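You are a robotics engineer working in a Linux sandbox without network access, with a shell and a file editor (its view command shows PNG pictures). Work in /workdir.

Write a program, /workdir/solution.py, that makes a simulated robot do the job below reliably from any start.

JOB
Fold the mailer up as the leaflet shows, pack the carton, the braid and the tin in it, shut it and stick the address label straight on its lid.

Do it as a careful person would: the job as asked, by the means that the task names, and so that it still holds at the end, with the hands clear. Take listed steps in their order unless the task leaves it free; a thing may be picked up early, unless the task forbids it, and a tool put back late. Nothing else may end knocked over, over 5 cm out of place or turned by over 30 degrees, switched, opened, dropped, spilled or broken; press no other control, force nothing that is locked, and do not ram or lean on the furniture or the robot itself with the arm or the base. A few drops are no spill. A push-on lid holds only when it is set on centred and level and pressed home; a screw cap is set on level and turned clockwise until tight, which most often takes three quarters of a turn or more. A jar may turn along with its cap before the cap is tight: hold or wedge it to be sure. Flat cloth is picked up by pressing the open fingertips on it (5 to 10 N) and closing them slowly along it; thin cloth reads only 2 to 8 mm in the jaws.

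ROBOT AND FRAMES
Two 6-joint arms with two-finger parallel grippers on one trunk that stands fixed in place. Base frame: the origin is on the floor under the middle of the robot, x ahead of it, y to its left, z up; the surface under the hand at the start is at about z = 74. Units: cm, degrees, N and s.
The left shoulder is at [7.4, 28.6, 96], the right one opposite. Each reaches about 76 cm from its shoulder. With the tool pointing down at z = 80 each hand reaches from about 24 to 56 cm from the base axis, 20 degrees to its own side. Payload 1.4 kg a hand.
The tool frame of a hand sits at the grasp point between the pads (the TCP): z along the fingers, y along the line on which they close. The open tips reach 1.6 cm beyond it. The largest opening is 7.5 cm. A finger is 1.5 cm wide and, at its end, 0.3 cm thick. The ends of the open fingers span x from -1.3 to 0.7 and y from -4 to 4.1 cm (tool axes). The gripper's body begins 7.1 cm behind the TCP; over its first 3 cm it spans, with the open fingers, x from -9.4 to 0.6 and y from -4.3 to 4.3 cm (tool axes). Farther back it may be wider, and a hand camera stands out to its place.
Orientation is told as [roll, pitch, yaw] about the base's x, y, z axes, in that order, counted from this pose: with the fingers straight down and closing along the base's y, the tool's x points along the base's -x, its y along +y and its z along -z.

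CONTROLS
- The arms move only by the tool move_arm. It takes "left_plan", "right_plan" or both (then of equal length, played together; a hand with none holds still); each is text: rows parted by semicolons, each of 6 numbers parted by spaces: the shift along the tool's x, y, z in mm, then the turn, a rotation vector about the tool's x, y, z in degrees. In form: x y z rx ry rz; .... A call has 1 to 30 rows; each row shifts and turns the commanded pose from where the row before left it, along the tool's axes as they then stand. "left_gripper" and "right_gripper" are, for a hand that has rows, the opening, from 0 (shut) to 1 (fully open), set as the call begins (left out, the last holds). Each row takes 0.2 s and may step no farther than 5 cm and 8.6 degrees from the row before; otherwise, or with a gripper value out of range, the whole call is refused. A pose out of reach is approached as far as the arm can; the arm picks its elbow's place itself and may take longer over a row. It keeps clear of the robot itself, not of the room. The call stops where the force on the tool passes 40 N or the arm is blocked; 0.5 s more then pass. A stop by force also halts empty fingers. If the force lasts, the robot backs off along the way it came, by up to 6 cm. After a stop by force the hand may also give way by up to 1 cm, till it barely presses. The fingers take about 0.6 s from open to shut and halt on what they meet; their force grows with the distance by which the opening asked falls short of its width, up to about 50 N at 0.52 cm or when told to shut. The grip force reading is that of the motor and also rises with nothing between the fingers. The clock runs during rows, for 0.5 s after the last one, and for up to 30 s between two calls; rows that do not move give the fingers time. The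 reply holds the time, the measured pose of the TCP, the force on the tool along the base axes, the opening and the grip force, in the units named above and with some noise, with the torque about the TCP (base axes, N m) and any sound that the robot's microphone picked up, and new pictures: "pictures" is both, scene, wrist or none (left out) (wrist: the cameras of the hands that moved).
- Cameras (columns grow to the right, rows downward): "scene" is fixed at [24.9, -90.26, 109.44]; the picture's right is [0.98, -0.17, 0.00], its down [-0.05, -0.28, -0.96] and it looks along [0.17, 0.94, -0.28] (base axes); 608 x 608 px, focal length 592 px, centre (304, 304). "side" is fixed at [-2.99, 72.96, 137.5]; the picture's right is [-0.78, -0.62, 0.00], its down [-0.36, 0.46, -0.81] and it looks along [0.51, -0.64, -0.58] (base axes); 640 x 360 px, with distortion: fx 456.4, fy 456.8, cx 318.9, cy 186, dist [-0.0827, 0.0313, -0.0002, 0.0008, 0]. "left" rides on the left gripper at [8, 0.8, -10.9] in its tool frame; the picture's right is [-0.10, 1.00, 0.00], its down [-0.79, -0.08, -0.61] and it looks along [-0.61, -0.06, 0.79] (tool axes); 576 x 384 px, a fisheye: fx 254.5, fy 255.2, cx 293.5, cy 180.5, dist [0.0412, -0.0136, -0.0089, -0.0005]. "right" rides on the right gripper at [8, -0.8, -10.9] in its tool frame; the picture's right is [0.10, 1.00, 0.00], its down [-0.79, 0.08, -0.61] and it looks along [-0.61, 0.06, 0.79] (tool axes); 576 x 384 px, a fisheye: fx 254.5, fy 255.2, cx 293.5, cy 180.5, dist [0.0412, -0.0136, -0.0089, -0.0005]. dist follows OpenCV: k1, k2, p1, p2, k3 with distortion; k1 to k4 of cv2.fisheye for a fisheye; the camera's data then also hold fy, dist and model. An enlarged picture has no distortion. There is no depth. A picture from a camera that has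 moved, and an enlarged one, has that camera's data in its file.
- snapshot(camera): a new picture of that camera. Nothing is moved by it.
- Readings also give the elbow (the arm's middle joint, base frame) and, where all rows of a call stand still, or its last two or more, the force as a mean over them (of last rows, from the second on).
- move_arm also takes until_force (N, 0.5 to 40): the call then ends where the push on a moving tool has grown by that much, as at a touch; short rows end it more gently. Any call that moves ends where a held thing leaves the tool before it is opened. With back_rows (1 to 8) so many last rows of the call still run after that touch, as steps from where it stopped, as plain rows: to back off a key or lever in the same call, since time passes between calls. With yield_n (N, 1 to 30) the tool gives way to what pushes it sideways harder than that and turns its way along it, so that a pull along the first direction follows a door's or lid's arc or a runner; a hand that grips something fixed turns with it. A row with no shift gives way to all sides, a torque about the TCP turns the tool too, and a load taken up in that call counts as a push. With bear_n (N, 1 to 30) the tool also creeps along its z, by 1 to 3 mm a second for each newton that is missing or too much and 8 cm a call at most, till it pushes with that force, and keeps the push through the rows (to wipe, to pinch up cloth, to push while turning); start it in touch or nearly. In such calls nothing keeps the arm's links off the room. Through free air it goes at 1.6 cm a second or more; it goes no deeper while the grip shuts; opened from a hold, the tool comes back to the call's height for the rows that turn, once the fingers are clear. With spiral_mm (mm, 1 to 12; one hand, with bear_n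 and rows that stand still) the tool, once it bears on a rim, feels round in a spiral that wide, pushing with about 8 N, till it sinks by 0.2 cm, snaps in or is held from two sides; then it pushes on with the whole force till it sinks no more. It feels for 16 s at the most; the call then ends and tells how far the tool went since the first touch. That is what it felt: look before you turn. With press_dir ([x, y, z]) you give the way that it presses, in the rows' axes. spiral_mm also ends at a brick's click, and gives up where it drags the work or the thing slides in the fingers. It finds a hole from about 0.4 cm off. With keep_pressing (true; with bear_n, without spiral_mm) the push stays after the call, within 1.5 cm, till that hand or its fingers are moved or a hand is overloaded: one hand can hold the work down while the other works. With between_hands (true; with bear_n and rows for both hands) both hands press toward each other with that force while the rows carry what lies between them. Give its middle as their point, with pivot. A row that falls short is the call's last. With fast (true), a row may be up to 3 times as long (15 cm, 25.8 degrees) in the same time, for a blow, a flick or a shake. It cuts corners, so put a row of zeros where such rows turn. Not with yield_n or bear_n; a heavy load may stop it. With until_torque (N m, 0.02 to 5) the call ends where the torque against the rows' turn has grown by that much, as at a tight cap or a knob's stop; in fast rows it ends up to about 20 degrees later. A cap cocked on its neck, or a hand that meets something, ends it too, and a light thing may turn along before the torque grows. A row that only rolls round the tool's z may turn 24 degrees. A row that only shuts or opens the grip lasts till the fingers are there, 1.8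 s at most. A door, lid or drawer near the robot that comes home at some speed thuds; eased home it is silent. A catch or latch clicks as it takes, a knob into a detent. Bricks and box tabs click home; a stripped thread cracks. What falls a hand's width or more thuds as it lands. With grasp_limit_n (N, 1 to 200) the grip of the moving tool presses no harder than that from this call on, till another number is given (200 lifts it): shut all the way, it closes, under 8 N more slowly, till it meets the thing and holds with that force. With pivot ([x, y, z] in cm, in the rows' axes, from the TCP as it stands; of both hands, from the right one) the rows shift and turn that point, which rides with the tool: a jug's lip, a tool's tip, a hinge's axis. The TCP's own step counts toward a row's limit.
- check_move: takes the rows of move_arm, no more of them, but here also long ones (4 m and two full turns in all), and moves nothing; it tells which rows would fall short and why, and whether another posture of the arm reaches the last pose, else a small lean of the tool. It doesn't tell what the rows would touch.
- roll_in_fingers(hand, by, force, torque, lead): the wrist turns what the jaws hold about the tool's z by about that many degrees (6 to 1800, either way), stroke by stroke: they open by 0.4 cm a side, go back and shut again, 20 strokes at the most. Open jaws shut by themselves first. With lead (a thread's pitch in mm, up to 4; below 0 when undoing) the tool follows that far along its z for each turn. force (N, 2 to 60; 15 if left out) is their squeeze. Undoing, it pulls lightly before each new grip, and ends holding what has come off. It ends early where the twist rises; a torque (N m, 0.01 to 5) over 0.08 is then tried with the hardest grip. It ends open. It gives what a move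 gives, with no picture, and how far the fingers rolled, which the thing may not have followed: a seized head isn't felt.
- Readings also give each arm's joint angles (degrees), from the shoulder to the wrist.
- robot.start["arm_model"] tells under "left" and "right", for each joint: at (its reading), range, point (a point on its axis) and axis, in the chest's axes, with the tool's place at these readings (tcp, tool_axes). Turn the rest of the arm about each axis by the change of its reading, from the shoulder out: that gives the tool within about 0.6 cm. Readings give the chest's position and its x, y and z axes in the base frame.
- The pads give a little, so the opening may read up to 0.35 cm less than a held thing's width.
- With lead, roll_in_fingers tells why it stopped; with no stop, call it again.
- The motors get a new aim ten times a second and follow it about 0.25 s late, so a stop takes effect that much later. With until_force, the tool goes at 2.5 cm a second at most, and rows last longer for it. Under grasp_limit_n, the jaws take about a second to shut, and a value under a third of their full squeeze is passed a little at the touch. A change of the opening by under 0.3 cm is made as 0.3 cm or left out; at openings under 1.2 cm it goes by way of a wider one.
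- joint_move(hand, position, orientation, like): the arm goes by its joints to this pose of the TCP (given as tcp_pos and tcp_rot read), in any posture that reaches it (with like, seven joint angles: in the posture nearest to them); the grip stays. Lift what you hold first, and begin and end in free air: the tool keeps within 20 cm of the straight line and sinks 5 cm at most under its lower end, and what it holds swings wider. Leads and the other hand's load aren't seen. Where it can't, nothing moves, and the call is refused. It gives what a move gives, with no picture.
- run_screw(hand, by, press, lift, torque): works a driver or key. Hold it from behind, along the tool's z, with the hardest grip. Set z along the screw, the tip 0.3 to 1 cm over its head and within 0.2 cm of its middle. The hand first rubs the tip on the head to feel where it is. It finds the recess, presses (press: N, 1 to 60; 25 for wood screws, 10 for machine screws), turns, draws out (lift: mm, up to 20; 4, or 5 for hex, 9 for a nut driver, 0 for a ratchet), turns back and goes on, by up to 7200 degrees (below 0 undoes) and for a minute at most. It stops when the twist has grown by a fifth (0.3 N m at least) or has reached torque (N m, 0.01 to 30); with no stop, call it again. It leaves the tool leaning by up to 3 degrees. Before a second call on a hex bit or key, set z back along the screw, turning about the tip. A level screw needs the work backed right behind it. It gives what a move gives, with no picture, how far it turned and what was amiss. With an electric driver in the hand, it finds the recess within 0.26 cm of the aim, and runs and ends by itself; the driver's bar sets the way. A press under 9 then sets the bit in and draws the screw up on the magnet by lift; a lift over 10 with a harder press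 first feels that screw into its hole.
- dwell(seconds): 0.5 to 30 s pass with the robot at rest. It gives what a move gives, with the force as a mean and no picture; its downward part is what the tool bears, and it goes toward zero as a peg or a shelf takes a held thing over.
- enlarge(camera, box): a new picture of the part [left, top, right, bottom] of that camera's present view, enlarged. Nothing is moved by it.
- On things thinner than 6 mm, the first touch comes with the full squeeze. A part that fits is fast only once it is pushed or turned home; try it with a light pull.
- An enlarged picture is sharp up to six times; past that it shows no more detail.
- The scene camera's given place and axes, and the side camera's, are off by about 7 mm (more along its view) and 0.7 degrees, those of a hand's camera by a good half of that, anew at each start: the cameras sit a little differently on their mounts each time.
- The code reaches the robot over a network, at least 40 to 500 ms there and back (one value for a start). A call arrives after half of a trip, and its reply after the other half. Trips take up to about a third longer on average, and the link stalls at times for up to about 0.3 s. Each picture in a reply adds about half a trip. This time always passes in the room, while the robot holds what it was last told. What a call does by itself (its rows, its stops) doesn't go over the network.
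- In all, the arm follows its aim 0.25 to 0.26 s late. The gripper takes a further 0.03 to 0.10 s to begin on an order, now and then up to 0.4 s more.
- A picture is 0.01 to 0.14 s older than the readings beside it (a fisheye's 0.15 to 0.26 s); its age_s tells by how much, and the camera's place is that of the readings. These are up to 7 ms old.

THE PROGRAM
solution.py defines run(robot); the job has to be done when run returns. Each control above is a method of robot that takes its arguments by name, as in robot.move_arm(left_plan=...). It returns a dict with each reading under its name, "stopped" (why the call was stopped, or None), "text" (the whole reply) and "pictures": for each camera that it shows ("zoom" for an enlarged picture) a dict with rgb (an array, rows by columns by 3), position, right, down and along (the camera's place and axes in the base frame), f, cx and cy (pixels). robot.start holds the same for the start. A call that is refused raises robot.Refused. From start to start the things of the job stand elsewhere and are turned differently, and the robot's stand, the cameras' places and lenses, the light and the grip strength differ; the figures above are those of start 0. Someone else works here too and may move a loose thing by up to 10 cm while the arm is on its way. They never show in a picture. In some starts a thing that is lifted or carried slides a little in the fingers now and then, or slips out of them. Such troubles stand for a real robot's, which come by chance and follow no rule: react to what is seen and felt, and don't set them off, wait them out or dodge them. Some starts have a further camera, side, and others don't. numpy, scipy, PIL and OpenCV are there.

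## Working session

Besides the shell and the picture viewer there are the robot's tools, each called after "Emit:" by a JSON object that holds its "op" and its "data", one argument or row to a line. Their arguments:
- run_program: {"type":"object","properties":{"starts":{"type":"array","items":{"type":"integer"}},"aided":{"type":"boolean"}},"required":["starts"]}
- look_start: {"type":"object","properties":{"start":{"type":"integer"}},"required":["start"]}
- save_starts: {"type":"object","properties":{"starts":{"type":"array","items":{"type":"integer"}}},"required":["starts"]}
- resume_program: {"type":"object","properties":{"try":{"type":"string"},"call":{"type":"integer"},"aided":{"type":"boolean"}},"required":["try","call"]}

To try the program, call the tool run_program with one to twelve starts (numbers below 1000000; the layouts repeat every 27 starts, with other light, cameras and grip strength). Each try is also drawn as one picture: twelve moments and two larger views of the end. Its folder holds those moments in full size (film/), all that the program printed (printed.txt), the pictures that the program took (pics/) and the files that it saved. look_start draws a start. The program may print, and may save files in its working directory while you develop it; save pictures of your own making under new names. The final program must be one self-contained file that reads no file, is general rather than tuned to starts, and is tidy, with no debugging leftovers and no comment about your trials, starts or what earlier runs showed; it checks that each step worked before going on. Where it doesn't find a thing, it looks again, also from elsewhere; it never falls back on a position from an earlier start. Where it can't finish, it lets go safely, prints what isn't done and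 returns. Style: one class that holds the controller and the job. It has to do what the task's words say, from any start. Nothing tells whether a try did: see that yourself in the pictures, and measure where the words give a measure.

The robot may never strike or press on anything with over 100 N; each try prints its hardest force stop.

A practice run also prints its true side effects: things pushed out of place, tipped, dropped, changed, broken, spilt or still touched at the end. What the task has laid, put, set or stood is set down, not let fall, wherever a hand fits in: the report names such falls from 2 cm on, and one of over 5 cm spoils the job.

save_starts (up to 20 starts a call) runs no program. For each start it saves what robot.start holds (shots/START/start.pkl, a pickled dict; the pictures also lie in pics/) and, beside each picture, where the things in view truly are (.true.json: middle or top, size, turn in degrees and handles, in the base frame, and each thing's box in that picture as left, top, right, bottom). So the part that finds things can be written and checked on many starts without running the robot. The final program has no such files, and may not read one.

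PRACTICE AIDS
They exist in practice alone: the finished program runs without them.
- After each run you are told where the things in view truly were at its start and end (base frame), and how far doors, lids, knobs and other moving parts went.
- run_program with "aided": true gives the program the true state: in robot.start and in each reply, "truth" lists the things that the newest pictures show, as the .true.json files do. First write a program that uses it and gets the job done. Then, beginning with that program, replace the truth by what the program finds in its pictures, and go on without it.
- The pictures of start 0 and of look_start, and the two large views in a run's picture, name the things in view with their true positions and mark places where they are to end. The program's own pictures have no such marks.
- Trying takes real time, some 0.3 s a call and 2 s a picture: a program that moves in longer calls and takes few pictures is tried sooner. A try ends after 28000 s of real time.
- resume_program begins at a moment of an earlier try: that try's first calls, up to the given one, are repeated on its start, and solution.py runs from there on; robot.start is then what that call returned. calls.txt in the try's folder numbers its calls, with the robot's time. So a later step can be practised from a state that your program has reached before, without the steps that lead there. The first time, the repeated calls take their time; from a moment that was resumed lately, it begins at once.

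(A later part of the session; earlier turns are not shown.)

```bash
cd /workdir; cat src/0_head.py src/1_core.py
```

```text
"""Folds a roll-end mailer, packs three things in it, shuts it and labels it.

Units are cm, degrees and N. Most poses are given in the mailer's frame: u to the right along
its length, v toward the lid, z up from the table.
"""
import re
from contextlib import contextmanager

import cv2
import numpy as np
from scipy import ndimage
from scipy.optimize import least_squares
from scipy.spatial.transform import Rotation

HANDS = ('left', 'right')
SIDE = {'left': -1, 'right': 1}
OTHER = {'left': 'right', 'right': 'left'}
U, V, Z = np.eye(3)
TABLE = 74.0
CARD = 0.3

# The arms: the joints that move, their stiffness (N m/rad), and what is expected of their errors
# (six joint offsets, the camera mount's shift and turn, the sag of four joints, a shift of the whole).
# The fingertips are truest in the home posture, straight ahead of the shoulder.
JOINTS = [0, 1, 3, 4, 5, 6]
STIFFNESS = np.array([200, 250, 200, 18, 14, 12.])
USUAL_ERRORS = np.r_[np.zeros(12), .05, .18, .42, .45, 0, 0, .3]
ERROR_SPREAD = np.r_[.5, .5, .5, 2.6, 2, 2.3, [.35] * 6, .02, .04, .1, .1, 3, 3, 3]
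HOME_SPREAD = .25
OPENING = 7.5
TIP = 1.6
# Balls (tool x, y, z and radius) that stand for the hand behind its fingers, and the robot's own beam.
HAND_BALLS = np.array([(8.5, 0, -12, 2.4), (-4.4, 0, -12, 3), (-4.4, 0, -17, 3.2)]
                      + [(x, y, -7.5, 1.6) for x in (-8.4, -.3) for y in (-3.2, 3.2)])
BEAM = np.array([0, 0, 85.75]), np.array([15.5, 60, 3.75])
# Edges of an open finger as its camera sees them: two ends, the way out, points along it.
FINGER_EDGES = [((-1.01, 3.75, 1), (-3.2, 3.75, -2.2), (0, -1, 0), 10),
                ((.7, 4, 1.2), (.7, 4.375, -.9), (0, 1, 0), 7),
                ((.7, 4.648, -1.8), (.7, 5.77, -4.5), (0, 1, 0), 7),
                ((.7, 3.85, 1.33), (.7, 3.95, 1.33), (0, 0, 1), 3)]

# The mailer's creases and its height when folded.
WALL, EAR, OUTER, LID, WING, TUCK = 5.15, 9.0, 9.33, 12.41, 8.19, 22.33
HEIGHT = 7.46

# The label's size, how far from its end it is pinched, and the height at which the feeder holds it out.
LABEL = np.array([6, 8.5])
LABEL_GRIP = 1.3
LABEL_AT = 2.1
FEEDER = 7.5

# The goods: the coloured part's width, its length on top and the length that shows at its foot;
# mixes of red, green and blue that are high on it, and how high at least.
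GOODS = {'carton': (np.array([4.8, 7.5, 7.5]), [(-1, 2, -1)], .085),
         'braid': (np.array([4.8, 6.2, 4.2]), [(1, 0, -1), (0, 2, -2)], .1),
         'tin': (np.array([5.1, 5.1, 5.1]), [(1, -2, 1)], .12)}
LENGTH = {'carton': 7.5, 'braid': 8.5, 'tin': 5.1}
THICK = 1.6
TRAY = .4


def cutting_pattern():
    """Each panel's parent, a point on its crease, the crease's axis and its outline when flat."""
    def whole(half):
        return half + [(-u, v) for u, v in half[::-1]]

    ear = [(9, 5.45), (13.4, 5.45), (13.65, 5.7), (13.65, 10.7), (11, 12.15), (9, 12.2)]
    panels = {
        'base': (None, (0, 0), U, whole([(9.33, -5.15), (9.33, 5.15)])),
        'front': ('base', (0, -WALL), -U, whole([(9, -5.15), (9, -12.4), (1.1, -12.4), (.95, -11.85),
                                                 (.4, -11.42)])),
        'back': ('base', (0, WALL), U, whole([(9, 5.15), (9, 12.41)])),
        'lid': ('back', (0, LID), U, whole([(8.19, 12.41), (8.19, 22.33)])),
        'tuck': ('lid', (0, TUCK), U, whole([(7.7, 22.33), (7.7, 27), (7.45, 28), (6.7, 28.75), (5.7, 29)]))}
    for hand, g in SIDE.items():
        for name, parent, crease, outline in (
                ('front ear', 'front', EAR, [(u, -v) for u, v in ear]),
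                ('back ear', 'back', EAR, ear),
                ('outer', 'base', OUTER, [(9.33, -5.3), (16.64, -5.3), (16.64, 5.3), (9.33, 5.3)]),
                ('top', f'{hand} outer', 16.64, [(16.64, -4.9), (17.3, -4.9), (17.3, 4.9), (16.64, 4.9)]),
                ('inner', f'{hand} top', 17.3, [(17.3, -4.9), (24.3, -4.65), (24.3, -.9), (24.6, -.8),
                                                (24.6, .8), (24.3, .9), (24.3, 4.65), (17.3, 4.9)]),
                ('wing', 'lid', WING, [(8.19, 12.6), (9.6, 12.85), (11, 13.5), (12.7, 14.9), (14.45, 16.8),
                                       (14.45, 19.5), (8.19, 21.5)])):
            panels[f'{hand} {name}'] = (parent, (g * crease, 0), -g * V, [(g * u, v) for u, v in outline])
    return panels


PANELS = cutting_pattern()


# ---------------------------------------------------------------- geometry

def unit(a):
    a = np.asarray(a, float)
    return a / np.linalg.norm(a, axis=-1, keepdims=True)


def spin(vector):
    """The rotation matrix of a rotation vector in degrees."""
    return cv2.Rodrigues(np.radians(np.asarray(vector, float)))[0]


def spin_of(matrix):
    return Rotation.from_matrix(matrix).as_rotvec(degrees=True)


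def cos(angle):
    return np.cos(np.radians(angle))


def sin(angle):
    return np.sin(np.radians(angle))


def frame_of(place):
    """Origin and axes of a frame that lies on the table at (x, y, yaw)."""
    return np.array([place[0], place[1], TABLE]), spin(Z * place[2])


def pose(point, axes, part=(0, 0, TIP), push=(0, 0, 0)):
    """The TCP's place, axes and wrench that put a part of the tool at a point, pushing there."""
    arm = axes @ np.asarray(part, float)
    return np.asarray(point, float) - arm, axes, np.r_[push, np.cross(arm, push)]


def across(hand, tilt=0, pitch=0):
    """Tool axes with the jaws closing along u, the wrist leaning to its own side and to the robot."""
    return spin(V * SIDE[hand] * tilt) @ spin(U * pitch) @ np.array([[0, -1, 0], [-1, 0, 0], [0, 0, -1.]])


def along(hand, tilt=0, pitch=0):
    """The same with the jaws closing along v and the camera on the hand's own side."""
    g = SIDE[hand]
    return spin(U * pitch) @ spin(V * g * tilt) @ np.diag([g, -g, -1.])


def edgewise(turn, tilt, side):
    """Tool axes with one jaw over the other, pointing along v but turned aside and tilted down."""
    return spin(-U * tilt) @ spin(Z * turn) @ np.array([side * U, -side * Z, V]).T


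def tip_for(pitch):
    """The corner of the shut fingertips that is lowest when the hand is pitched back."""
    return np.array([.7 * np.clip(pitch / 5, 0, 1), 0, TIP])


def arc(crease, out, upright, gap, corner=0):
    """Gives poses in which the outer finger's pad works on a flap, at an angle and a radius from its crease.

    The flap lies along `out`; `upright` are the tool's axes with the jaws closing that way.
    """
    crease, out = np.asarray(crease, float), np.asarray(out, float)

    def at(angle, radius, tilt, inward=0, onward=0, down=0, up=0, gap=gap):
        ray, ahead = out * cos(angle) + Z * sin(angle), Z * cos(angle) - out * sin(angle)
        return pose(crease + radius * ray + up * Z, spin(np.cross(Z, out) * tilt) @ upright,
                    (corner, np.sign(upright[:, 1] @ out) * gap / 2, TIP), onward * ahead - inward * ray - down * Z)
    return at


def lifted(target, shift):
    return target[0] + shift, target[1], np.zeros(6)


def raised_to(target, height):
    """A pose of the base frame, lifted if need be to this height over the table."""
    return lifted(target, Z * max(0, TABLE + height - target[0][2]))


def panel_frames(angles):
    """Rotation and shift of every panel from where it lies flat, given the creases' angles."""
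    frames = {None: (np.eye(3), Z * CARD / 2)}
    for name, (parent, crease, axis, _) in PANELS.items():
        fold, crease = spin(axis * angles.get(name, 0)), np.r_[crease, 0]
        turn, shift = frames[parent]
        frames[name] = turn @ fold, shift + turn @ (crease - fold @ crease)
    return frames


def rim(outline, step=.5):
    """Points round an outline, each with a second one ahead of it and a third outside it."""
    corners = np.c_[outline, np.zeros(len(outline))]
    sense = np.sign(np.cross(corners, np.roll(corners, -1, 0))[:, 2].sum())
    points = []
    for a, b in zip(corners, np.roll(corners, -1, 0)):
        count, ahead = max(1, int(np.linalg.norm(b - a) / step)), unit(b - a) * .05
        for p in a + np.outer((np.arange(count) + .5) / count, b - a):
            points.append((p, p + ahead, p + sense * np.cross(ahead, Z)))
    return np.array(points)


RIMS = {name: rim(panel[3]) for name, panel in PANELS.items()}
BLANK = np.concatenate(list(RIMS.values()))[::4, 0, :2] @ [1, 1j]


def mailer_rims(place, angles):
    origin, axes = frame_of(place)
    frames = panel_frames(angles)
    return {name: (points @ frames[name][0].T + frames[name][1]) @ axes.T + origin
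            for name, points in RIMS.items()}


# ---------------------------------------------------------------- pictures

def project(view, points):
    x, y, z = np.moveaxis((points - view['position']) @ view['axes'].T, -1, 0)
    if view.get('model') == 'fisheye':
        radius = np.hypot(x, y) + 1e-9
        angle = np.arctan2(radius, z)
        scale = angle * np.polyval(np.r_[view['dist'][::-1], 1], np.minimum(angle, 1.4) ** 2) / radius
    else:
        scale = 1 / np.maximum(z, 1e-3)
    return np.stack([x * scale * view['f'] + view['cx'], y * scale * view.get('fy', view['f']) + view['cy']], -1)


def sample(image, pixels, outside=np.nan):
    flat = np.clip(pixels, -9, 9999).astype(np.float32).reshape(pixels.shape[0], -1, 2)
    values = cv2.remap(image, flat[..., 0], flat[..., 1], cv2.INTER_LINEAR, borderValue=[outside] * 3)
    return values.reshape(pixels.shape[:-1] + image.shape[2:])


def make_view(picture):
    """A picture with its camera's axes as a matrix, its brightness and its likeness to brown card."""
    rgb = cv2.GaussianBlur(picture['rgb'].astype(np.float32), (0, 0), .7)
    return dict(picture, rgb=rgb, position=np.array(picture['position'], float),
                axes=np.array([picture[k] for k in ('right', 'down', 'along')], float),
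                light=rgb.mean(-1), brown=(rgb[..., 0] - rgb[..., 2]) / (rgb.sum(-1) + 60))


def nudged(view, change):
    """The view with its camera shifted and turned."""
    return dict(view, position=view['position'] + change[:3], axes=view['axes'] @ spin(change[3:6]).T)


def cover(view, rims):
    """The pixels that the panels cover."""
    mask = np.zeros(view['light'].shape, np.uint8)
    for points in rims.values():
        if ((points[:, 0] - view['position']) @ view['axes'][2]).max() > 0:
            outline = np.round(np.clip(project(view, points[:, 0]), -2000, 2000) * 8).astype(np.int32)
            cv2.fillPoly(mask, [outline], 1, cv2.LINE_8, 3)
    return mask.astype(np.float32)


def edge_pixels(view, points):
    """Where rim points fall in a picture, and the way out of the rim there."""
    pixel, ahead, out = np.moveaxis(project(view, points), 1, 0)
    normal = unit(ahead - pixel + 1e-9)[:, ::-1] * [1, -1]
    return pixel, normal * np.sign(((out - pixel) * normal).sum(1))[:, None]


def against_table(view, rims):
    """Tells for all rim points whether they show against the background rather than against card."""
    pixel, normal = edge_pixels(view, np.concatenate(list(rims.values())))
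    beyond = pixel[:, None] + np.array([2.5, 4, 6])[:, None] * normal[:, None]
    return sample(cover(view, rims), beyond, 1).max(1) < .3


def find_edges(view, field, points, reach, least):
    """Looks across each rim point for the steepest drop of a field, where nothing dark hides it."""
    pixel, normal = edge_pixels(view, points)
    steps = np.arange(-reach - 4, reach + 4.01, .5)
    line = pixel[:, None] + steps[:, None] * normal[:, None]
    values, light = sample(field, line), sample(view['light'], line)
    drop = np.nan_to_num(ndimage.correlate1d(values, np.r_[np.ones(4), 0, -np.ones(4)] / 4, axis=1))
    drop[:, 8:-8] *= light[:, 16:] > .5 * light[:, :-16]
    best = 8 + np.argmax((drop * (1 - .3 * (steps / (reach + 1)) ** 2))[:, 8:-8], 1)
    a, b, c = (drop[np.arange(len(best)), best + k] for k in (-1, 0, 1))
    distance = steps[best] + .5 * np.clip(.5 * (a - c) / (a - 2 * b + c - 1e-9), -1, 1)
    return pixel + distance[:, None] * normal, normal, b > least


def fit_edges(model, fields, spread, reaches, least, wanted=None):
    """Fits the numbers x so that the rims of model(x), a list of (view, rim points), lie on edges.

    Returns x, how well it is known (its information matrix) and which rim points met an edge.
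    """
    spread = np.asarray(spread, float)
    x = np.zeros(len(spread))
    for reach in reaches:
        found = [find_edges(view, field, points, reach, least) for (view, points), field in zip(model(x), fields)]
        pixel, normal, seen = (np.concatenate(part) for part in zip(*found))
        if wanted:
            seen &= wanted(x)

        def misfit(x):
            now = np.concatenate([project(view, points[:, 0]) for view, points in model(x)])
            return ((now - pixel) * normal).sum(1)[seen]

        scatter = max(.5, reach / 5)
        slope = np.array([(misfit(x + e) - misfit(x)) * 1e3 for e in np.eye(len(x)) / 1e3]).T
        for _ in range(4):
            off = misfit(x)
            weighted = slope.T / (scatter ** 2 + off ** 2)
            known = weighted @ slope + np.diag(spread ** -2)
            x = x - np.linalg.solve(known, weighted @ off + x / spread ** 2)
    seen[seen] = np.abs(misfit(x)) < 1.3
    return x, known, seen


def camera_from_blank(view, place):
    """Corrects a view's camera so that it shows the flat blank at the given place; also tells how well that fits."""
    rims = mailer_rims(place, {})
    points = np.concatenate(list(rims.values())) + Z * CARD / 2
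    clear = cv2.erode(view['light'], np.ones((7, 7))) > .4 * np.percentile(view['light'], 85)
    clear &= ~(own_hand(view) | off_table(view))
    change, known, seen = fit_edges(lambda x: [(nudged(view, x), points)], [view['brown']], [1] * 3 + [3.5] * 3,
                                    (30, 30, 20, 12, 8, 4, 3), .05, lambda x: against_table(nudged(view, x), rims))
    view = nudged(view, change)
    visible = against_table(view, rims) & (sample(np.float32(clear), project(view, points[:, :1]), 0)[:, 0] > .5)
    return view, known, seen.sum(), (seen & visible).sum() / max(1, visible.sum())


def top_view(view, field, origin, shape, step, height=0):
    """A field as seen from straight above; rows go along the base's x, columns along its y."""
    x, y = np.indices(shape) * step
    return sample(field, project(view, np.stack([x + origin[0], y + origin[1], 0 * x + TABLE + height], -1)))


def blank_seen_at(view):
    """The place (x, y, yaw) at which the flat blank best matches one picture."""
    origin, shape = (-10, -70), (110, 141)
    brown, light = (top_view(view, view[k], origin, shape, 1) for k in ('brown', 'light'))
    bright = light > .4 * np.percentile(view['light'], 85)
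    middle = brown[25:75, 35:105][bright[25:75, 35:105]]
    grey, card = np.percentile(middle, [15, 90])
    evidence = np.where(bright, np.clip((brown - grey) / (card - grey) * 2 - 1, -1, 1), 0).astype(np.float32)
    best = -np.inf, None
    for yaw in range(-180, 180, 3):
        shadow = np.zeros((69, 69), np.uint8)
< truncated lines 332-716 >
...lf.deflection(self.errors[hand], self.weight_on(hand, joints) - push)
        return self.forward(hand, joints - sag + np.degrees(push / STIFFNESS))[:2], joints

    def drive(self, ways, grip=None, step=3.0, hold=0, **options):
        """Moves the hands through poses of the base frame, in rows no longer than step."""
        rows = {hand: [] for hand in ways}
        last = {hand: self.aim[hand] for hand in ways}
        for k in range(max(map(len, ways.values()))):
            goal = {hand: way[min(k, len(way) - 1)] for hand, way in ways.items()}
            change = {hand: (goal[hand][0] - a[0], spin_of(a[1].T @ goal[hand][1]), goal[hand][2] - a[2])
                      for hand, a in last.items()}
            count = max(int(np.ceil(max(np.linalg.norm(shift) / step, np.linalg.norm(turn) / min(7.5, 4 * step),
                                        np.linalg.norm(push[:3]) / 3, .5) - 1e-6))
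                        for shift, turn, push in change.values())
            for hand, (shift, turn, push) in change.items():
                a = last[hand]
                rows[hand] += [(a[0] + shift * t, a[1] @ spin(turn * t), a[2] + push * t)
                               for t in np.arange(1, count + 1) / count]
            last = goal
        for hand in ways:
            rows[hand] += rows[hand][-1:] * hold
        grips = {f'{hand}_gripper': gap / OPENING for hand, gap in (grip or {}).items()}
        while any(rows.values()):
            plans = {hand: self.plan(hand, way[:30]) for hand, way in rows.items()}
            self.listen(self.robot.move_arm(**{f'{hand}_plan': plan[0] for hand, plan in plans.items()}, **grips, **options))
            for hand, plan in plans.items():
                self.command[hand], self.aim[hand] = plan[1], rows[hand][:30][-1]
            stop, done = self.reply['stopped'] or 'out of reach' * ('short' in self.reply['text']), 30
            if stop:
                count = max(map(len, rows.values()))
                rows = {hand: rows.get(hand, [self.aim[hand]] * count) for hand in HANDS}
                for hand in HANDS if self.reply['stopped'] else ways:
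                    self.command[hand], self.aim[hand] = self.reading(hand), self.where(hand)
                    self.doubts[hand] = [.25, .33, .5, 1]
                if 'left the tool' not in stop:
                    raise Blocked(f'a move was cut short: {stop}')
                if self.carrying:
                    raise Trouble(f'the {self.carrying} slipped out of the fingers')
                done = min(int(re.search(r'\d+', stop)[0]), count - 3)
            rows = {hand: way[max(0, done):] for hand, way in rows.items()}
        for hand in ways:
            if self.doubts[hand] and self.in_free_air(hand):
                self.settle(hand, self.doubts[hand].pop())

    def plan(self, hand, rows):
        """The text that takes one hand through these poses, and the pose that it is then asked to keep."""
        joints, steps, (asked, axes) = self.joints(hand), [], self.command[hand]
        for row in rows:
            (tcp, tool), joints = self.command_for(hand, row, joints)
            shift, turn = (tcp - asked) @ axes, spin_of(axes.T @ tool)
            share = 1 / max(1, np.linalg.norm(shift) / 4.9, np.linalg.norm(turn) / 8.5)
            steps.append(' '.join(f'{x * share:.3f}' for x in [*shift * 10, *turn]))
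            asked, axes = asked + axes @ shift * share, axes @ spin(turn * share)
        return ';'.join(steps), (asked, axes)

    def listen(self, reply):
        self.reply = reply
        self.clicks += str(reply.get('heard', '')).count('click')

    def move(self, ways, grip=None, place=None, **options):
        """Moves the hands through poses of the mailer's frame, or of the frame at another place."""
        self.drive({hand: [self.to_base(target, place) for target in way] for hand, way in ways.items()}, grip, **options)

    def swing(self, hand, target, place=None):
        """Poses of the base frame by which the joints turn evenly to a target, the tool not sinking on the way."""
        start, goal = self.aim[hand], self.to_base(target, place)
        first, last = self.posture(hand, start, self.joints(hand))[0], self.posture(hand, goal)[0]
        way = []
        for share in np.linspace(0, 1, 3 + int(np.abs(last - first).max() / 15))[1:-1]:
            tcp, tool = self.forward(hand, first + (last - first) * share)[:2]
            tcp = tcp + self.errors[hand][16:]
            way.append((tcp + Z * max(0, min(start[0][2], goal[0][2]) - tcp[2]), tool, np.zeros(6)))
        return way + [goal]

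    def go(self, hand, *way, grip=None, **options):
        self.move({hand: way}, None if grip is None else {hand: grip}, **options)

    def press(self, hand, at, force, up=.6):
        """Feels its way down onto something and bears on it, at(height, push) being the pose; gives both."""
        push = 0
        for _ in range(10):
            self.go(hand, at(up, push), step=.5)
            felt = self.reply[f'{hand}_force'][2]
            if push and (abs(felt - force) < 4 or felt < force and up <= -1.2):
                break
            if push or felt > 6 or up < -.4:
                up, push = max(-1.2, up + (felt - 2 - 1.4 * push) / 24), (force - 2) / 1.4
            else:
                up -= .3
        return up, push

    def pin(self, hand, u, v, tilt=25, force=21, above=9):
        """Holds the card down on the table with one hand's shut fingertips."""
        def at(up, force=0):
            return leaning(pitch, up, force)

        def leaning(pitch, up, force=0):
            return pose((u, v, CARD + up), across(hand, tilt, pitch), tip_for(pitch), -force * Z)

        pitch = self.least_pitch(hand, lambda p: [leaning(p, 0), leaning(p, 9)], range(0, 33, 8))
        self.go(hand, at(above), at(1), grip=0)
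        up, push = self.press(hand, at, force, -.45)
        self.pinned = hand, np.array([u, v, CARD + up]), across(hand, tilt, pitch), tip_for(pitch), -push * Z

    def unpin(self, up=9):
        hand, point, axes, part, _ = self.pinned
        self.go(hand, pose(point + .2 * Z, axes, part), pose(point + up * Z, axes, part))
        self.pinned = None

    def work(self, hand, *way, grip=None, **options):
        """Moves one hand while the pinning hand takes up its sideways push."""
        holder, point, axes, part, push = self.pinned
        bracing = [pose(point, axes, part, push - target[2][:3] * [.7, .7, 0]) for target in way]
        self.move({hand: way, holder: bracing}, None if grip is None else {hand: grip}, **options)

    @contextmanager
    def warily(self):
        """Frees both hands from the card if a move is stopped, so that the step can be tried again."""
        try:
            yield
        except Blocked:
            self.pinned = None
            self.drive({hand: [lifted(aim, 0)] * 3 + [raised_to(aim, 12)] for hand, aim in self.aim.items()},
                       {hand: max(2.5, min(OPENING, self.gap(hand))) for hand in HANDS})

    def in_free_air(self, hand):
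        tcp, _, wrench = self.aim[hand]
        return (tcp[2] > TABLE + 10 and not wrench.any() and np.linalg.norm(self.reply[f'{hand}_force']) < 9
                and (self.gap(hand) < .02 or self.reply[f'{hand}_grasp_force'] < 3))

    def settle(self, hand, share=.3):
        """Draws the remembered command toward the reading, so that no offset stays after a stop or builds up."""
        (tcp, tool), (now, now_tool) = self.command[hand], self.reading(hand)
        self.command[hand] = tcp + share * (now - tcp), tool @ spin(share * spin_of(tool.T @ now_tool))

    def gap(self, hand):
        return self.reply[f'{hand}_finger_gap']

    # ------------------------------------------------------------ cameras

    def raw_view(self, hand):
        picture, joints = self.robot.snapshot(camera=hand)['pictures'][hand], self.joints(hand)
        return dict(make_view(picture), hand=hand, tool=self.reading(hand), joints=joints,
                    torques=self.weight_on(hand, joints), gap=self.reply[f'{hand}_finger_gap'])

    def corrected(self, view, errors=None):
        """The view with its camera where it truly was."""
        errors = self.errors[view['hand']] if errors is None else errors
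        tcp, tool = self.truly(view['hand'], view['joints'], view['torques'], errors)
        read, read_tool = view['tool']
        return dict(view, tool=(tcp, tool), position=tcp + tool @ ((view['position'] - read) @ read_tool + errors[6:9]),
                    axes=view['axes'] @ read_tool @ spin(errors[9:12]).T @ tool.T)

    def informed(self, raw):
        """The corrected view, with what is known of the table."""
        return dict(self.corrected(raw), browns=self.browns.get(raw['hand']), edge=self.edge)

    def view(self, hand):
        return self.informed(self.raw_view(hand))

    def locate(self, views, creases=()):
        """Fits the mailer's place and the named creases to its outline."""
        def state(x):
            return self.place + x[:3], {**self.angles, **{name: self.angles.get(name, 0) + change
                                                          for name, change in zip(creases, x[3:])}}

        def model(x):
            points = np.concatenate(list(mailer_rims(*state(x)).values()))
            return [(view, points + Z * CARD / 2) for view in views]

        def wanted(x):
            return np.concatenate([against_table(view, mailer_rims(*state(x))) for view in views])

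        self.believe(*state(fit_edges(model, [view['brown'] for view in views], [1, 1, 3] + [10] * len(creases),
                                      (20, 12, 8, 4, 3), .05, wanted)[0]))

    def believe(self, place, angles):
        """Takes the mailer to be at this place, without moving the hand that holds it."""
        holding = self.holding and self.to_base(self.holding[1])
        self.place, self.angles = place, angles
        self.holding = self.holding and (self.holding[0], self.to_mailer(holding))

    def find_mailer(self, views, creases=()):
        """Fits the mailer to the pictures, searching more widely if it is not about where it was left."""
        evidence, before = [card_evidence(view) for view in views], (self.place, self.angles)
        for enough in (.75, .5):
            self.locate(views, creases)
            match = agreement(views, evidence, self.place, self.angles)
            self.log('== agree %.2f' % match)
            if match > enough:
                return
            self.believe(likeliest_place(views, evidence, *before), before[1])
        raise Trouble('the mailer does not look as it should')

    def look(self, hands=HANDS, creases=()):
        """Takes pictures and finds the mailer in them."""
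        views = [self.view(hand) for hand in hands]
        self.find_mailer(views, creases)
        return views

    def calibrate(self, sightings):
        """Fits the arms' errors to groups of pictures of the flat blank; gives them, its last place and the misfit."""
        def misfit(x):
            errors = dict(zip(HANDS, x[:count].reshape(2, -1)))
            parts = [(errors[hand] - USUAL_ERRORS) / ERROR_SPREAD for hand in HANDS]
            parts += [(self.truly(hand, joints, torques, errors[hand])[0] - tcp) / HOME_SPREAD
                      for hand, joints, torques, tcp in homes]
            parts += [weight @ (errors[hand][6:12] - mount) for hand, mount, weight in self.mounts]
            for group, place in zip(sightings, x[count:].reshape(-1, 3)):
                origin, axes = frame_of(place)
                for raw, position, camera, weight in group['views']:
                    view = self.corrected(raw, errors[raw['hand']])
                    parts.append(weight @ np.r_[(view['position'] - origin) @ axes - position,
                                                spin_of((view['axes'] @ axes).T @ camera)])
            return np.concatenate(parts)

        homes = [(hand, arm['home'], self.weight_on(hand, arm['home']), self.forward(hand, arm['home'])[0])
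                 for hand, arm in self.arms.items()]
        count = 2 * len(USUAL_ERRORS)
        first = np.concatenate([self.errors[hand] for hand in HANDS] + [group['place'] for group in sightings])
        fit = least_squares(misfit, first, max_nfev=6)
        newest = fit.fun[-6 * len(sightings[-1]['views']):]
        return dict(zip(HANDS, fit.x[:count].reshape(2, -1))), fit.x[-3:], np.sqrt(np.mean(newest ** 2))

    def survey(self, stations):
        """Looks at the flat blank from several stations, which calibrates the arms and finds the blank."""
        for shift in ((0, 0, 0), (2, 0, 3), (0, 0, 6)):
            group, views = {'views': []}, []
            for station in stations:
                self.drive({hand: [lifted(station[hand], shift)] for hand in HANDS}, {hand: OPENING for hand in HANDS}, step=4)
                for hand in HANDS:
                    self.settle(hand)
                    raw = self.raw_view(hand)
                    mount, known, share = mount_from_fingers(raw)
                    if share > .7:
                        spread = np.linalg.inv(known) + np.diag([.06] * 3 + [.1] * 3) ** 2
                        self.mounts.append((hand, mount, np.linalg.cholesky(np.linalg.inv(spread)).T))
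                    view = self.informed(raw)
                    place = blank_seen_at(view)
                    view, known, count, share = camera_from_blank(view, place)
                    self.log('   view', hand, count, round(share, 2))
                    if count < 80 or share < .68:
                        continue
                    origin, axes = frame_of(place)
                    both = np.kron(np.eye(2), axes)
                    spread = 2 * both.T @ np.linalg.inv(known) @ both + np.diag([.07] * 3 + [.12] * 3) ** 2
                    numbers = {key: raw[key] for key in ('hand', 'tool', 'joints', 'torques', 'position', 'axes')}
                    group['views'].append((numbers, (view['position'] - origin) @ axes, view['axes'] @ axes,
                                           np.linalg.cholesky(np.linalg.inv(spread)).T))
                    group['place'] = place
                    views.append(raw)
                    inside = cv2.erode(cover(view, mailer_rims(place, {})), np.ones((7, 7))) > own_hand(raw)
                    red, green, blue = table_colour(view, place)
                    self.browns[hand] = (red - blue) / (red + green + blue + 60), np.median(view['brown'][inside])
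            if {view['hand'] for view in views} != set(HANDS):
                continue
            errors, place, misfit = self.calibrate(self.sightings + [group])
            if misfit < 2.5:
                self.errors, self.place = errors, place
                self.sightings.append(dict(group, place=self.place))
                self.aim = {hand: self.where(hand) for hand in HANDS}
                return [self.informed(view) for view in views]
        raise Trouble('the flat mailer was not found')
```

```bash
cd /workdir; sed -n 328,560p src/0_head.py
```

```text
    evidence = np.where(bright, np.clip((brown - grey) / (card - grey) * 2 - 1, -1, 1), 0).astype(np.float32)
    best = -np.inf, None
    for yaw in range(-180, 180, 3):
        shadow = np.zeros((69, 69), np.uint8)
        for panel in PANELS.values():
            outline = np.array(panel[3]) @ spin(Z * yaw)[:2, :2].T + 34
            cv2.fillPoly(shadow, [np.round(outline[:, ::-1] * 8).astype(np.int32)], 1, cv2.LINE_8, 3)
        template = 2 * shadow.astype(np.float32) - cv2.dilate(shadow, np.ones((7, 7)))
        _, score, _, (column, row) = cv2.minMaxLoc(cv2.matchTemplate(evidence, template, cv2.TM_CCORR))
        if score > best[0]:
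            best = score, np.array([origin[0] + row + 34, origin[1] + column + 34, yaw], float)
    return best[1]


def mount_from_fingers(view):
    """How far a hand camera sits from its given place, from the outline of the open fingers."""
    points = []
    for a, b, out, count in FINGER_EDGES:
        for p in np.linspace(a, b, count):
            finger = np.array([p, p + .05 * unit(np.subtract(b, a)), p + .05 * np.array(out)])
            points += [finger, finger * [1, -1, 1]]
    tcp, axes = view['tool']
    view = dict(view, position=axes.T @ (view['position'] - tcp), axes=view['axes'] @ axes)
    change, known, seen = fit_edges(lambda x: [(nudged(view, x), np.array(points))], [-view['light']], [.35] * 6,
                                    (14, 10, 5, 3, 2.5), 12)
    return change, known, seen.mean()


def own_hand(view):
    """The pixels in which a hand camera sees its own gripper."""
    tcp, axes = view['tool']
    mask = np.zeros(view['light'].shape, np.uint8)
    finger = np.array([(.7, 0, TIP), (-.6, 0, TIP), (.7, .6, 0), (-9.4, 0, -5.2), (-9.4, 1.5, -6.3), (.7, 2.3, -5.3),
                       (.7, 0, -6.3)]) + V * view['gap'] / 2
    palm = np.array([(x, y, z) for x in (.7, -9.4) for y in (-6, 0, 6) for z in (-6.3, -12)])
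    for part in (finger, finger * [1, -1, 1], palm):
        cv2.fillConvexPoly(mask, cv2.convexHull(project(view, tcp + part @ axes.T).astype(np.int32)), 1)
    return cv2.dilate(mask, np.ones((13, 13))) > 0


def off_table(view):
    """The pixels whose line of sight passes down on the robot's side of the table's plain top."""
    rows, columns = np.indices(view['light'].shape)
    x, y = (columns - view['cx']) / view['f'], (rows - view['cy']) / view['f']
    radius = np.hypot(x, y) + 1e-9
    angle = radius / (1 + view['dist'][0] * radius ** 2)
    ray = np.dstack([x, y, radius / np.tan(angle)]) @ view['axes']
    ahead, _, height = view['position'] - (view['edge'], 0, TABLE)
    return (ray[..., 2] < 0) & (height * ray[..., 0] < ahead * ray[..., 2])


def card_evidence(view):
    """Per pixel +1 for card, -1 for table, and 0 where a hand, something dark or perhaps the floor is seen."""
    grey, card = view['browns']
    evidence = np.clip((view['brown'] - grey) / (card - grey) * 2 - 1, -1, np.where(off_table(view), 0, 1))
    return evidence * ((view['light'] > .3 * np.percentile(view['light'], 85)) & ~own_hand(view))


def table_edge(views, place):
    """The x from which on the table's top is plain."""
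    counts = np.zeros((2, 20))
    for view in views:
        free = (cv2.dilate(cover(view, mailer_rims(place, {})), np.ones((9, 9))) == 0) & ~own_hand(view)
        counts += [np.nansum(top_view(view, np.float32(pixels), (15, -25), (20, 50), 1), 1)
                   for pixels in (free & (card_evidence(view) < -.5), free)]
    return 16 + max(np.flatnonzero(counts[0] < .4 * counts[1]), default=0)


def likeliest(views, place, angles, name, candidates):
    """The angle of one crease that best explains where the pictures show card."""
    evidence = [card_evidence(view) for view in views]
    scores = [sum((cover(view, rims) * seen).sum() for view, seen in zip(views, evidence))
              for rims in (mailer_rims(place, {**angles, name: angle}) for angle in candidates)]
    return candidates[int(np.argmax(scores))]


def agreement(views, evidence, place, angles):
    """How well the mailer's outline parts card from table in the pictures: 1 is a perfect match."""
    rims, band, sums = mailer_rims(place, angles), np.ones((21, 21)), np.zeros((2, 2))
    for view, seen in zip(views, evidence):
        mask = cover(view, rims)
        for total, zone in zip(sums, (mask - cv2.erode(mask, band), cv2.dilate(mask, band) - mask)):
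            total += (zone * seen).sum(), (zone * np.abs(seen)).sum()
    return (sums[:, 0] / (sums[:, 1] + 50)) @ [.5, -.5]


def likeliest_place(views, evidence, place, angles):
    """The place within a hand's breadth of this one at which the mailer best covers the card that is seen."""
    def score(place):
        rims = mailer_rims(place, angles)
        return sum((cover(view, rims) * seen).sum() for view, seen in zip(views, evidence))

    rough = max((place + (3 * i - 12, 3 * j - 12, 0) for i, j in np.ndindex(9, 9)), key=score)
    return rough + climb(lambda x: score(rough + x), [1.5, 1.5, 6])


def table_colour(view, place):
    """The colour of the table round the flat blank."""
    blank = cover(view, mailer_rims(place, {}))
    ring = cv2.dilate(blank, np.ones((25, 25))) > cv2.dilate(blank, np.ones((7, 7)))
    return np.median(view['rgb'][ring & (view['light'] > .4 * np.percentile(view['light'], 85))], 0)


def slate_things(views, place, edge):
    """The outlines of the slate-blue things beyond the table's edge: the tray and the label feeder."""
    origin, shape, step = np.array([edge - 2, -70]), (110, 280), .5
    blue = dark = plain = 0
    for view in views:
        rgb = np.where(own_hand(view)[..., None], np.nan, cv2.blur(view['rgb'], (3, 3)))
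        colour = top_view(view, rgb, origin, shape, step, .5) / table_colour(view, place)
        light = colour.mean(-1)
        bluish = (colour[..., 2] > 1.1 * colour[..., 0]) & (light > .15) & (light < .9)
        blue, dark, plain = blue + bluish, dark + (light < .3), plain + (~bluish & (light > .45))
    mask = cv2.morphologyEx((blue > plain).astype(np.uint8), cv2.MORPH_OPEN, np.ones((3, 3)))
    mask = cv2.morphologyEx(cv2.dilate(mask, np.ones((17, 17))) & (blue + dark > plain), cv2.MORPH_OPEN, np.ones((3, 3)))
    mask = cv2.morphologyEx(mask, cv2.MORPH_CLOSE, np.ones((5, 5)))
    outlines = cv2.findContours(mask, cv2.RETR_EXTERNAL, cv2.CHAIN_APPROX_SIMPLE)[0]
    hulls = [cv2.convexHull(outline)[:, 0, ::-1] * step + origin for outline in outlines]
    return [hull for hull in hulls if 40 < cv2.contourArea(np.float32(hull)) < 700 and hull[:, 0].max() > edge + 10]


def rectangle(size):
    return np.array([(-1, -1), (1, -1), (1, 1), (-1, 1)]) * size[:2] / 2


def best_place(evidence, origin, step, size, yaws, border=.8):
    """The place (x, y, yaw) at which a rectangle best covers a top view's evidence, and its share of a perfect match."""
    half, best = int((np.hypot(*size[:2]) / 2 + border) / step) + 2, (-np.inf, None)
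    for yaw in yaws:
        inner, outer = (cv2.fillPoly(np.zeros((2 * half + 1,) * 2, np.uint8),
                                     [np.int32(8 * (rectangle(size + more) @ spin(Z * yaw)[:2, :2].T / step + half)[:, ::-1])],
                                     1, cv2.LINE_8, 3).astype(np.float32) for more in (0, 2 * border))
        template = inner / inner.sum() - (outer - inner) / (outer - inner).sum()
        _, score, _, (column, row) = cv2.minMaxLoc(cv2.matchTemplate(np.float32(evidence), template, cv2.TM_CCORR))
        if score > best[0]:
            best = score, np.array([origin[0] + (row + half) * step, origin[1] + (column + half) * step, yaw])
    return best[1], best[0]


def fit_white(view, points_at, spread, reaches):
    """Fits the numbers x so that points_at(x) run round something white; also gives the share of them that fits."""
    field, view = np.nan_to_num(whiteness(view)), dict(view, light=np.float32(~own_hand(view)))

    def wanted(x):
        return sample(view['light'], project(view, points_at(x)[:, :1]), 0)[:, 0] > .5

    x, _, seen = fit_edges(lambda x: [(view, points_at(x))], [field], spread, reaches, .12, wanted)
    return x, seen.sum() / max(wanted(x).sum(), len(seen) * .6)


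def whiteness(view):
    return np.log(np.where(own_hand(view), np.nan, view['rgb'][..., 2] + 10)).astype(np.float32)


def find_label(view, near, height, reach=16):
    """The place of the white label, lying level at this height, and how surely it is seen."""
    def points_at(x):
        origin, axes = frame_of(place + x[:3])
        return origin + (height + x[3]) * Z + rim(rectangle(LABEL), .3) @ axes.T

    corner, step = np.asarray(near[:2]) - reach, .2
    top = top_view(view, whiteness(view), corner, (10 * reach, 10 * reach), step, height)
    place, contrast = best_place(np.nan_to_num(top - np.nanmedian(top)), corner, step, LABEL, range(-150, -29, 3))
    change, share = fit_white(view, points_at, [1, 1, 8, .4], (8, 5, 3))
    return place + change[:3], share * (contrast > .2)


def find_held_label(view, tip, axes):
    """How far the label that hangs from a fingertip has slid out and turned, and how surely it is seen."""
    def points_at(x):
        return tip + (points @ spin(Z * x[2]).T + x[[0, 1, 3]]) @ (axes @ spin(U * x[4])).T

    points = rim(rectangle(LABEL) + (0, LABEL[1] / 2 - LABEL_GRIP), .3)
    points = points[points[:, 0, 1] > 1]
    x, share = fit_white(view, points_at, [.6, .6, 6, .3, 4], (12, 8, 5, 3))
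    return x[1:3], share


def climb(score, steps):
    """The numbers near zero with the best score, found in ever smaller steps."""
    x, best = np.zeros(len(steps)), score(np.zeros(len(steps)))
    for share in (1, 1, .5, .5, .25, .25, .12):
        for step in np.r_[np.diag(steps), -np.diag(steps)] * share:
            while step.any() and (value := score(x + step)) > best:
                x, best = x + step, value
    return x


def good_evidence(view, name, card=None):
    """Per pixel +1 for the colour of one of the goods, -1 for any other, and 0 on the camera's own hand.

    `card` marks pixels that mostly show card, if that is what the thing lies on.
    """
    _, mixes, level = GOODS[name]
    value = (view['rgb'] @ np.float32(mixes).T).min(-1) / (view['rgb'].sum(-1) + 30)
    if card is not None:
        value -= .75 * max(0, np.median(value[card]))
    return cv2.morphologyEx(np.clip(2 * value / level - 2, -1, 1), cv2.MORPH_CLOSE, np.ones((7, 7))) * ~own_hand(view)


def good_cover(view, name, place, floor, sides=True, more=0):
    """The pixels that one of the goods covers, with its sides or with its top alone."""
    size, turns, (origin, axes) = GOODS[name][0] + more, np.arange(0, 360, 20), frame_of(place)
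    top = rim(np.c_[cos(turns), sin(turns)] * size[:2] / 2 if name == 'tin' else rectangle(size), .7)[:, 0]
    points = np.r_[top + THICK * Z, top * [1, size[2] / size[1], 1]] if sides else top + THICK * Z
    hull = cv2.convexHull(np.int32(np.clip(project(view, origin + floor * Z + points @ axes.T), -2000, 2000) * 8))
    return cv2.fillConvexPoly(np.zeros(view['light'].shape, np.uint8), hull, 1, cv2.LINE_8, 3) > 0


def find_good(view, evidence, name, floor=TRAY, near=False):
    """Place and height of one of the goods, and the share of it that shows its colour.

    The height is the given one unless the thing is near enough for its size to tell.
    """
    def score(place, floor):
        glare = evidence[good_cover(view, name, place, floor, False)].clip(-1, 0).sum()
        return evidence[good_cover(view, name, place, floor)].sum() - .6 * glare

    def raised(x):
        return place + x[:3] + x[3] * np.r_[sight[:2] / sight[2], 0], floor + x[3]

    origin, step, turn = np.array([14, -72]), .4, 0 if name == 'tin' else 5
    top = np.nan_to_num(top_view(view, evidence, origin, (160, 260), step, floor + THICK * .7), nan=-1)
    rough = best_place(top, origin, step, GOODS[name][0], range(-180, 0, 10) if turn else [0])[0]
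    place = max((first + climb(lambda x: score(first + x, floor), [.4, .4, turn]) for first in (rough, rough + 18 * turn * Z)),
                key=lambda place: score(place, floor))
    inner, outer = (good_cover(view, name, place, floor, True, more) for more in (0, 1.5))
    share = (evidence[inner].clip(0).sum() - evidence[outer & ~inner].clip(0).sum()) / max(inner.sum(), 50)
    if near:
        sight = np.r_[place[:2], TABLE + floor + THICK * .7] - view['position']
        change = climb(lambda x: score(*raised(x)), [.3, .3, .6 * turn, .4])
        place, floor = raised(np.r_[change[:3], np.clip(change[3] + .15, -.8, .4)])
    return place, floor, share
```

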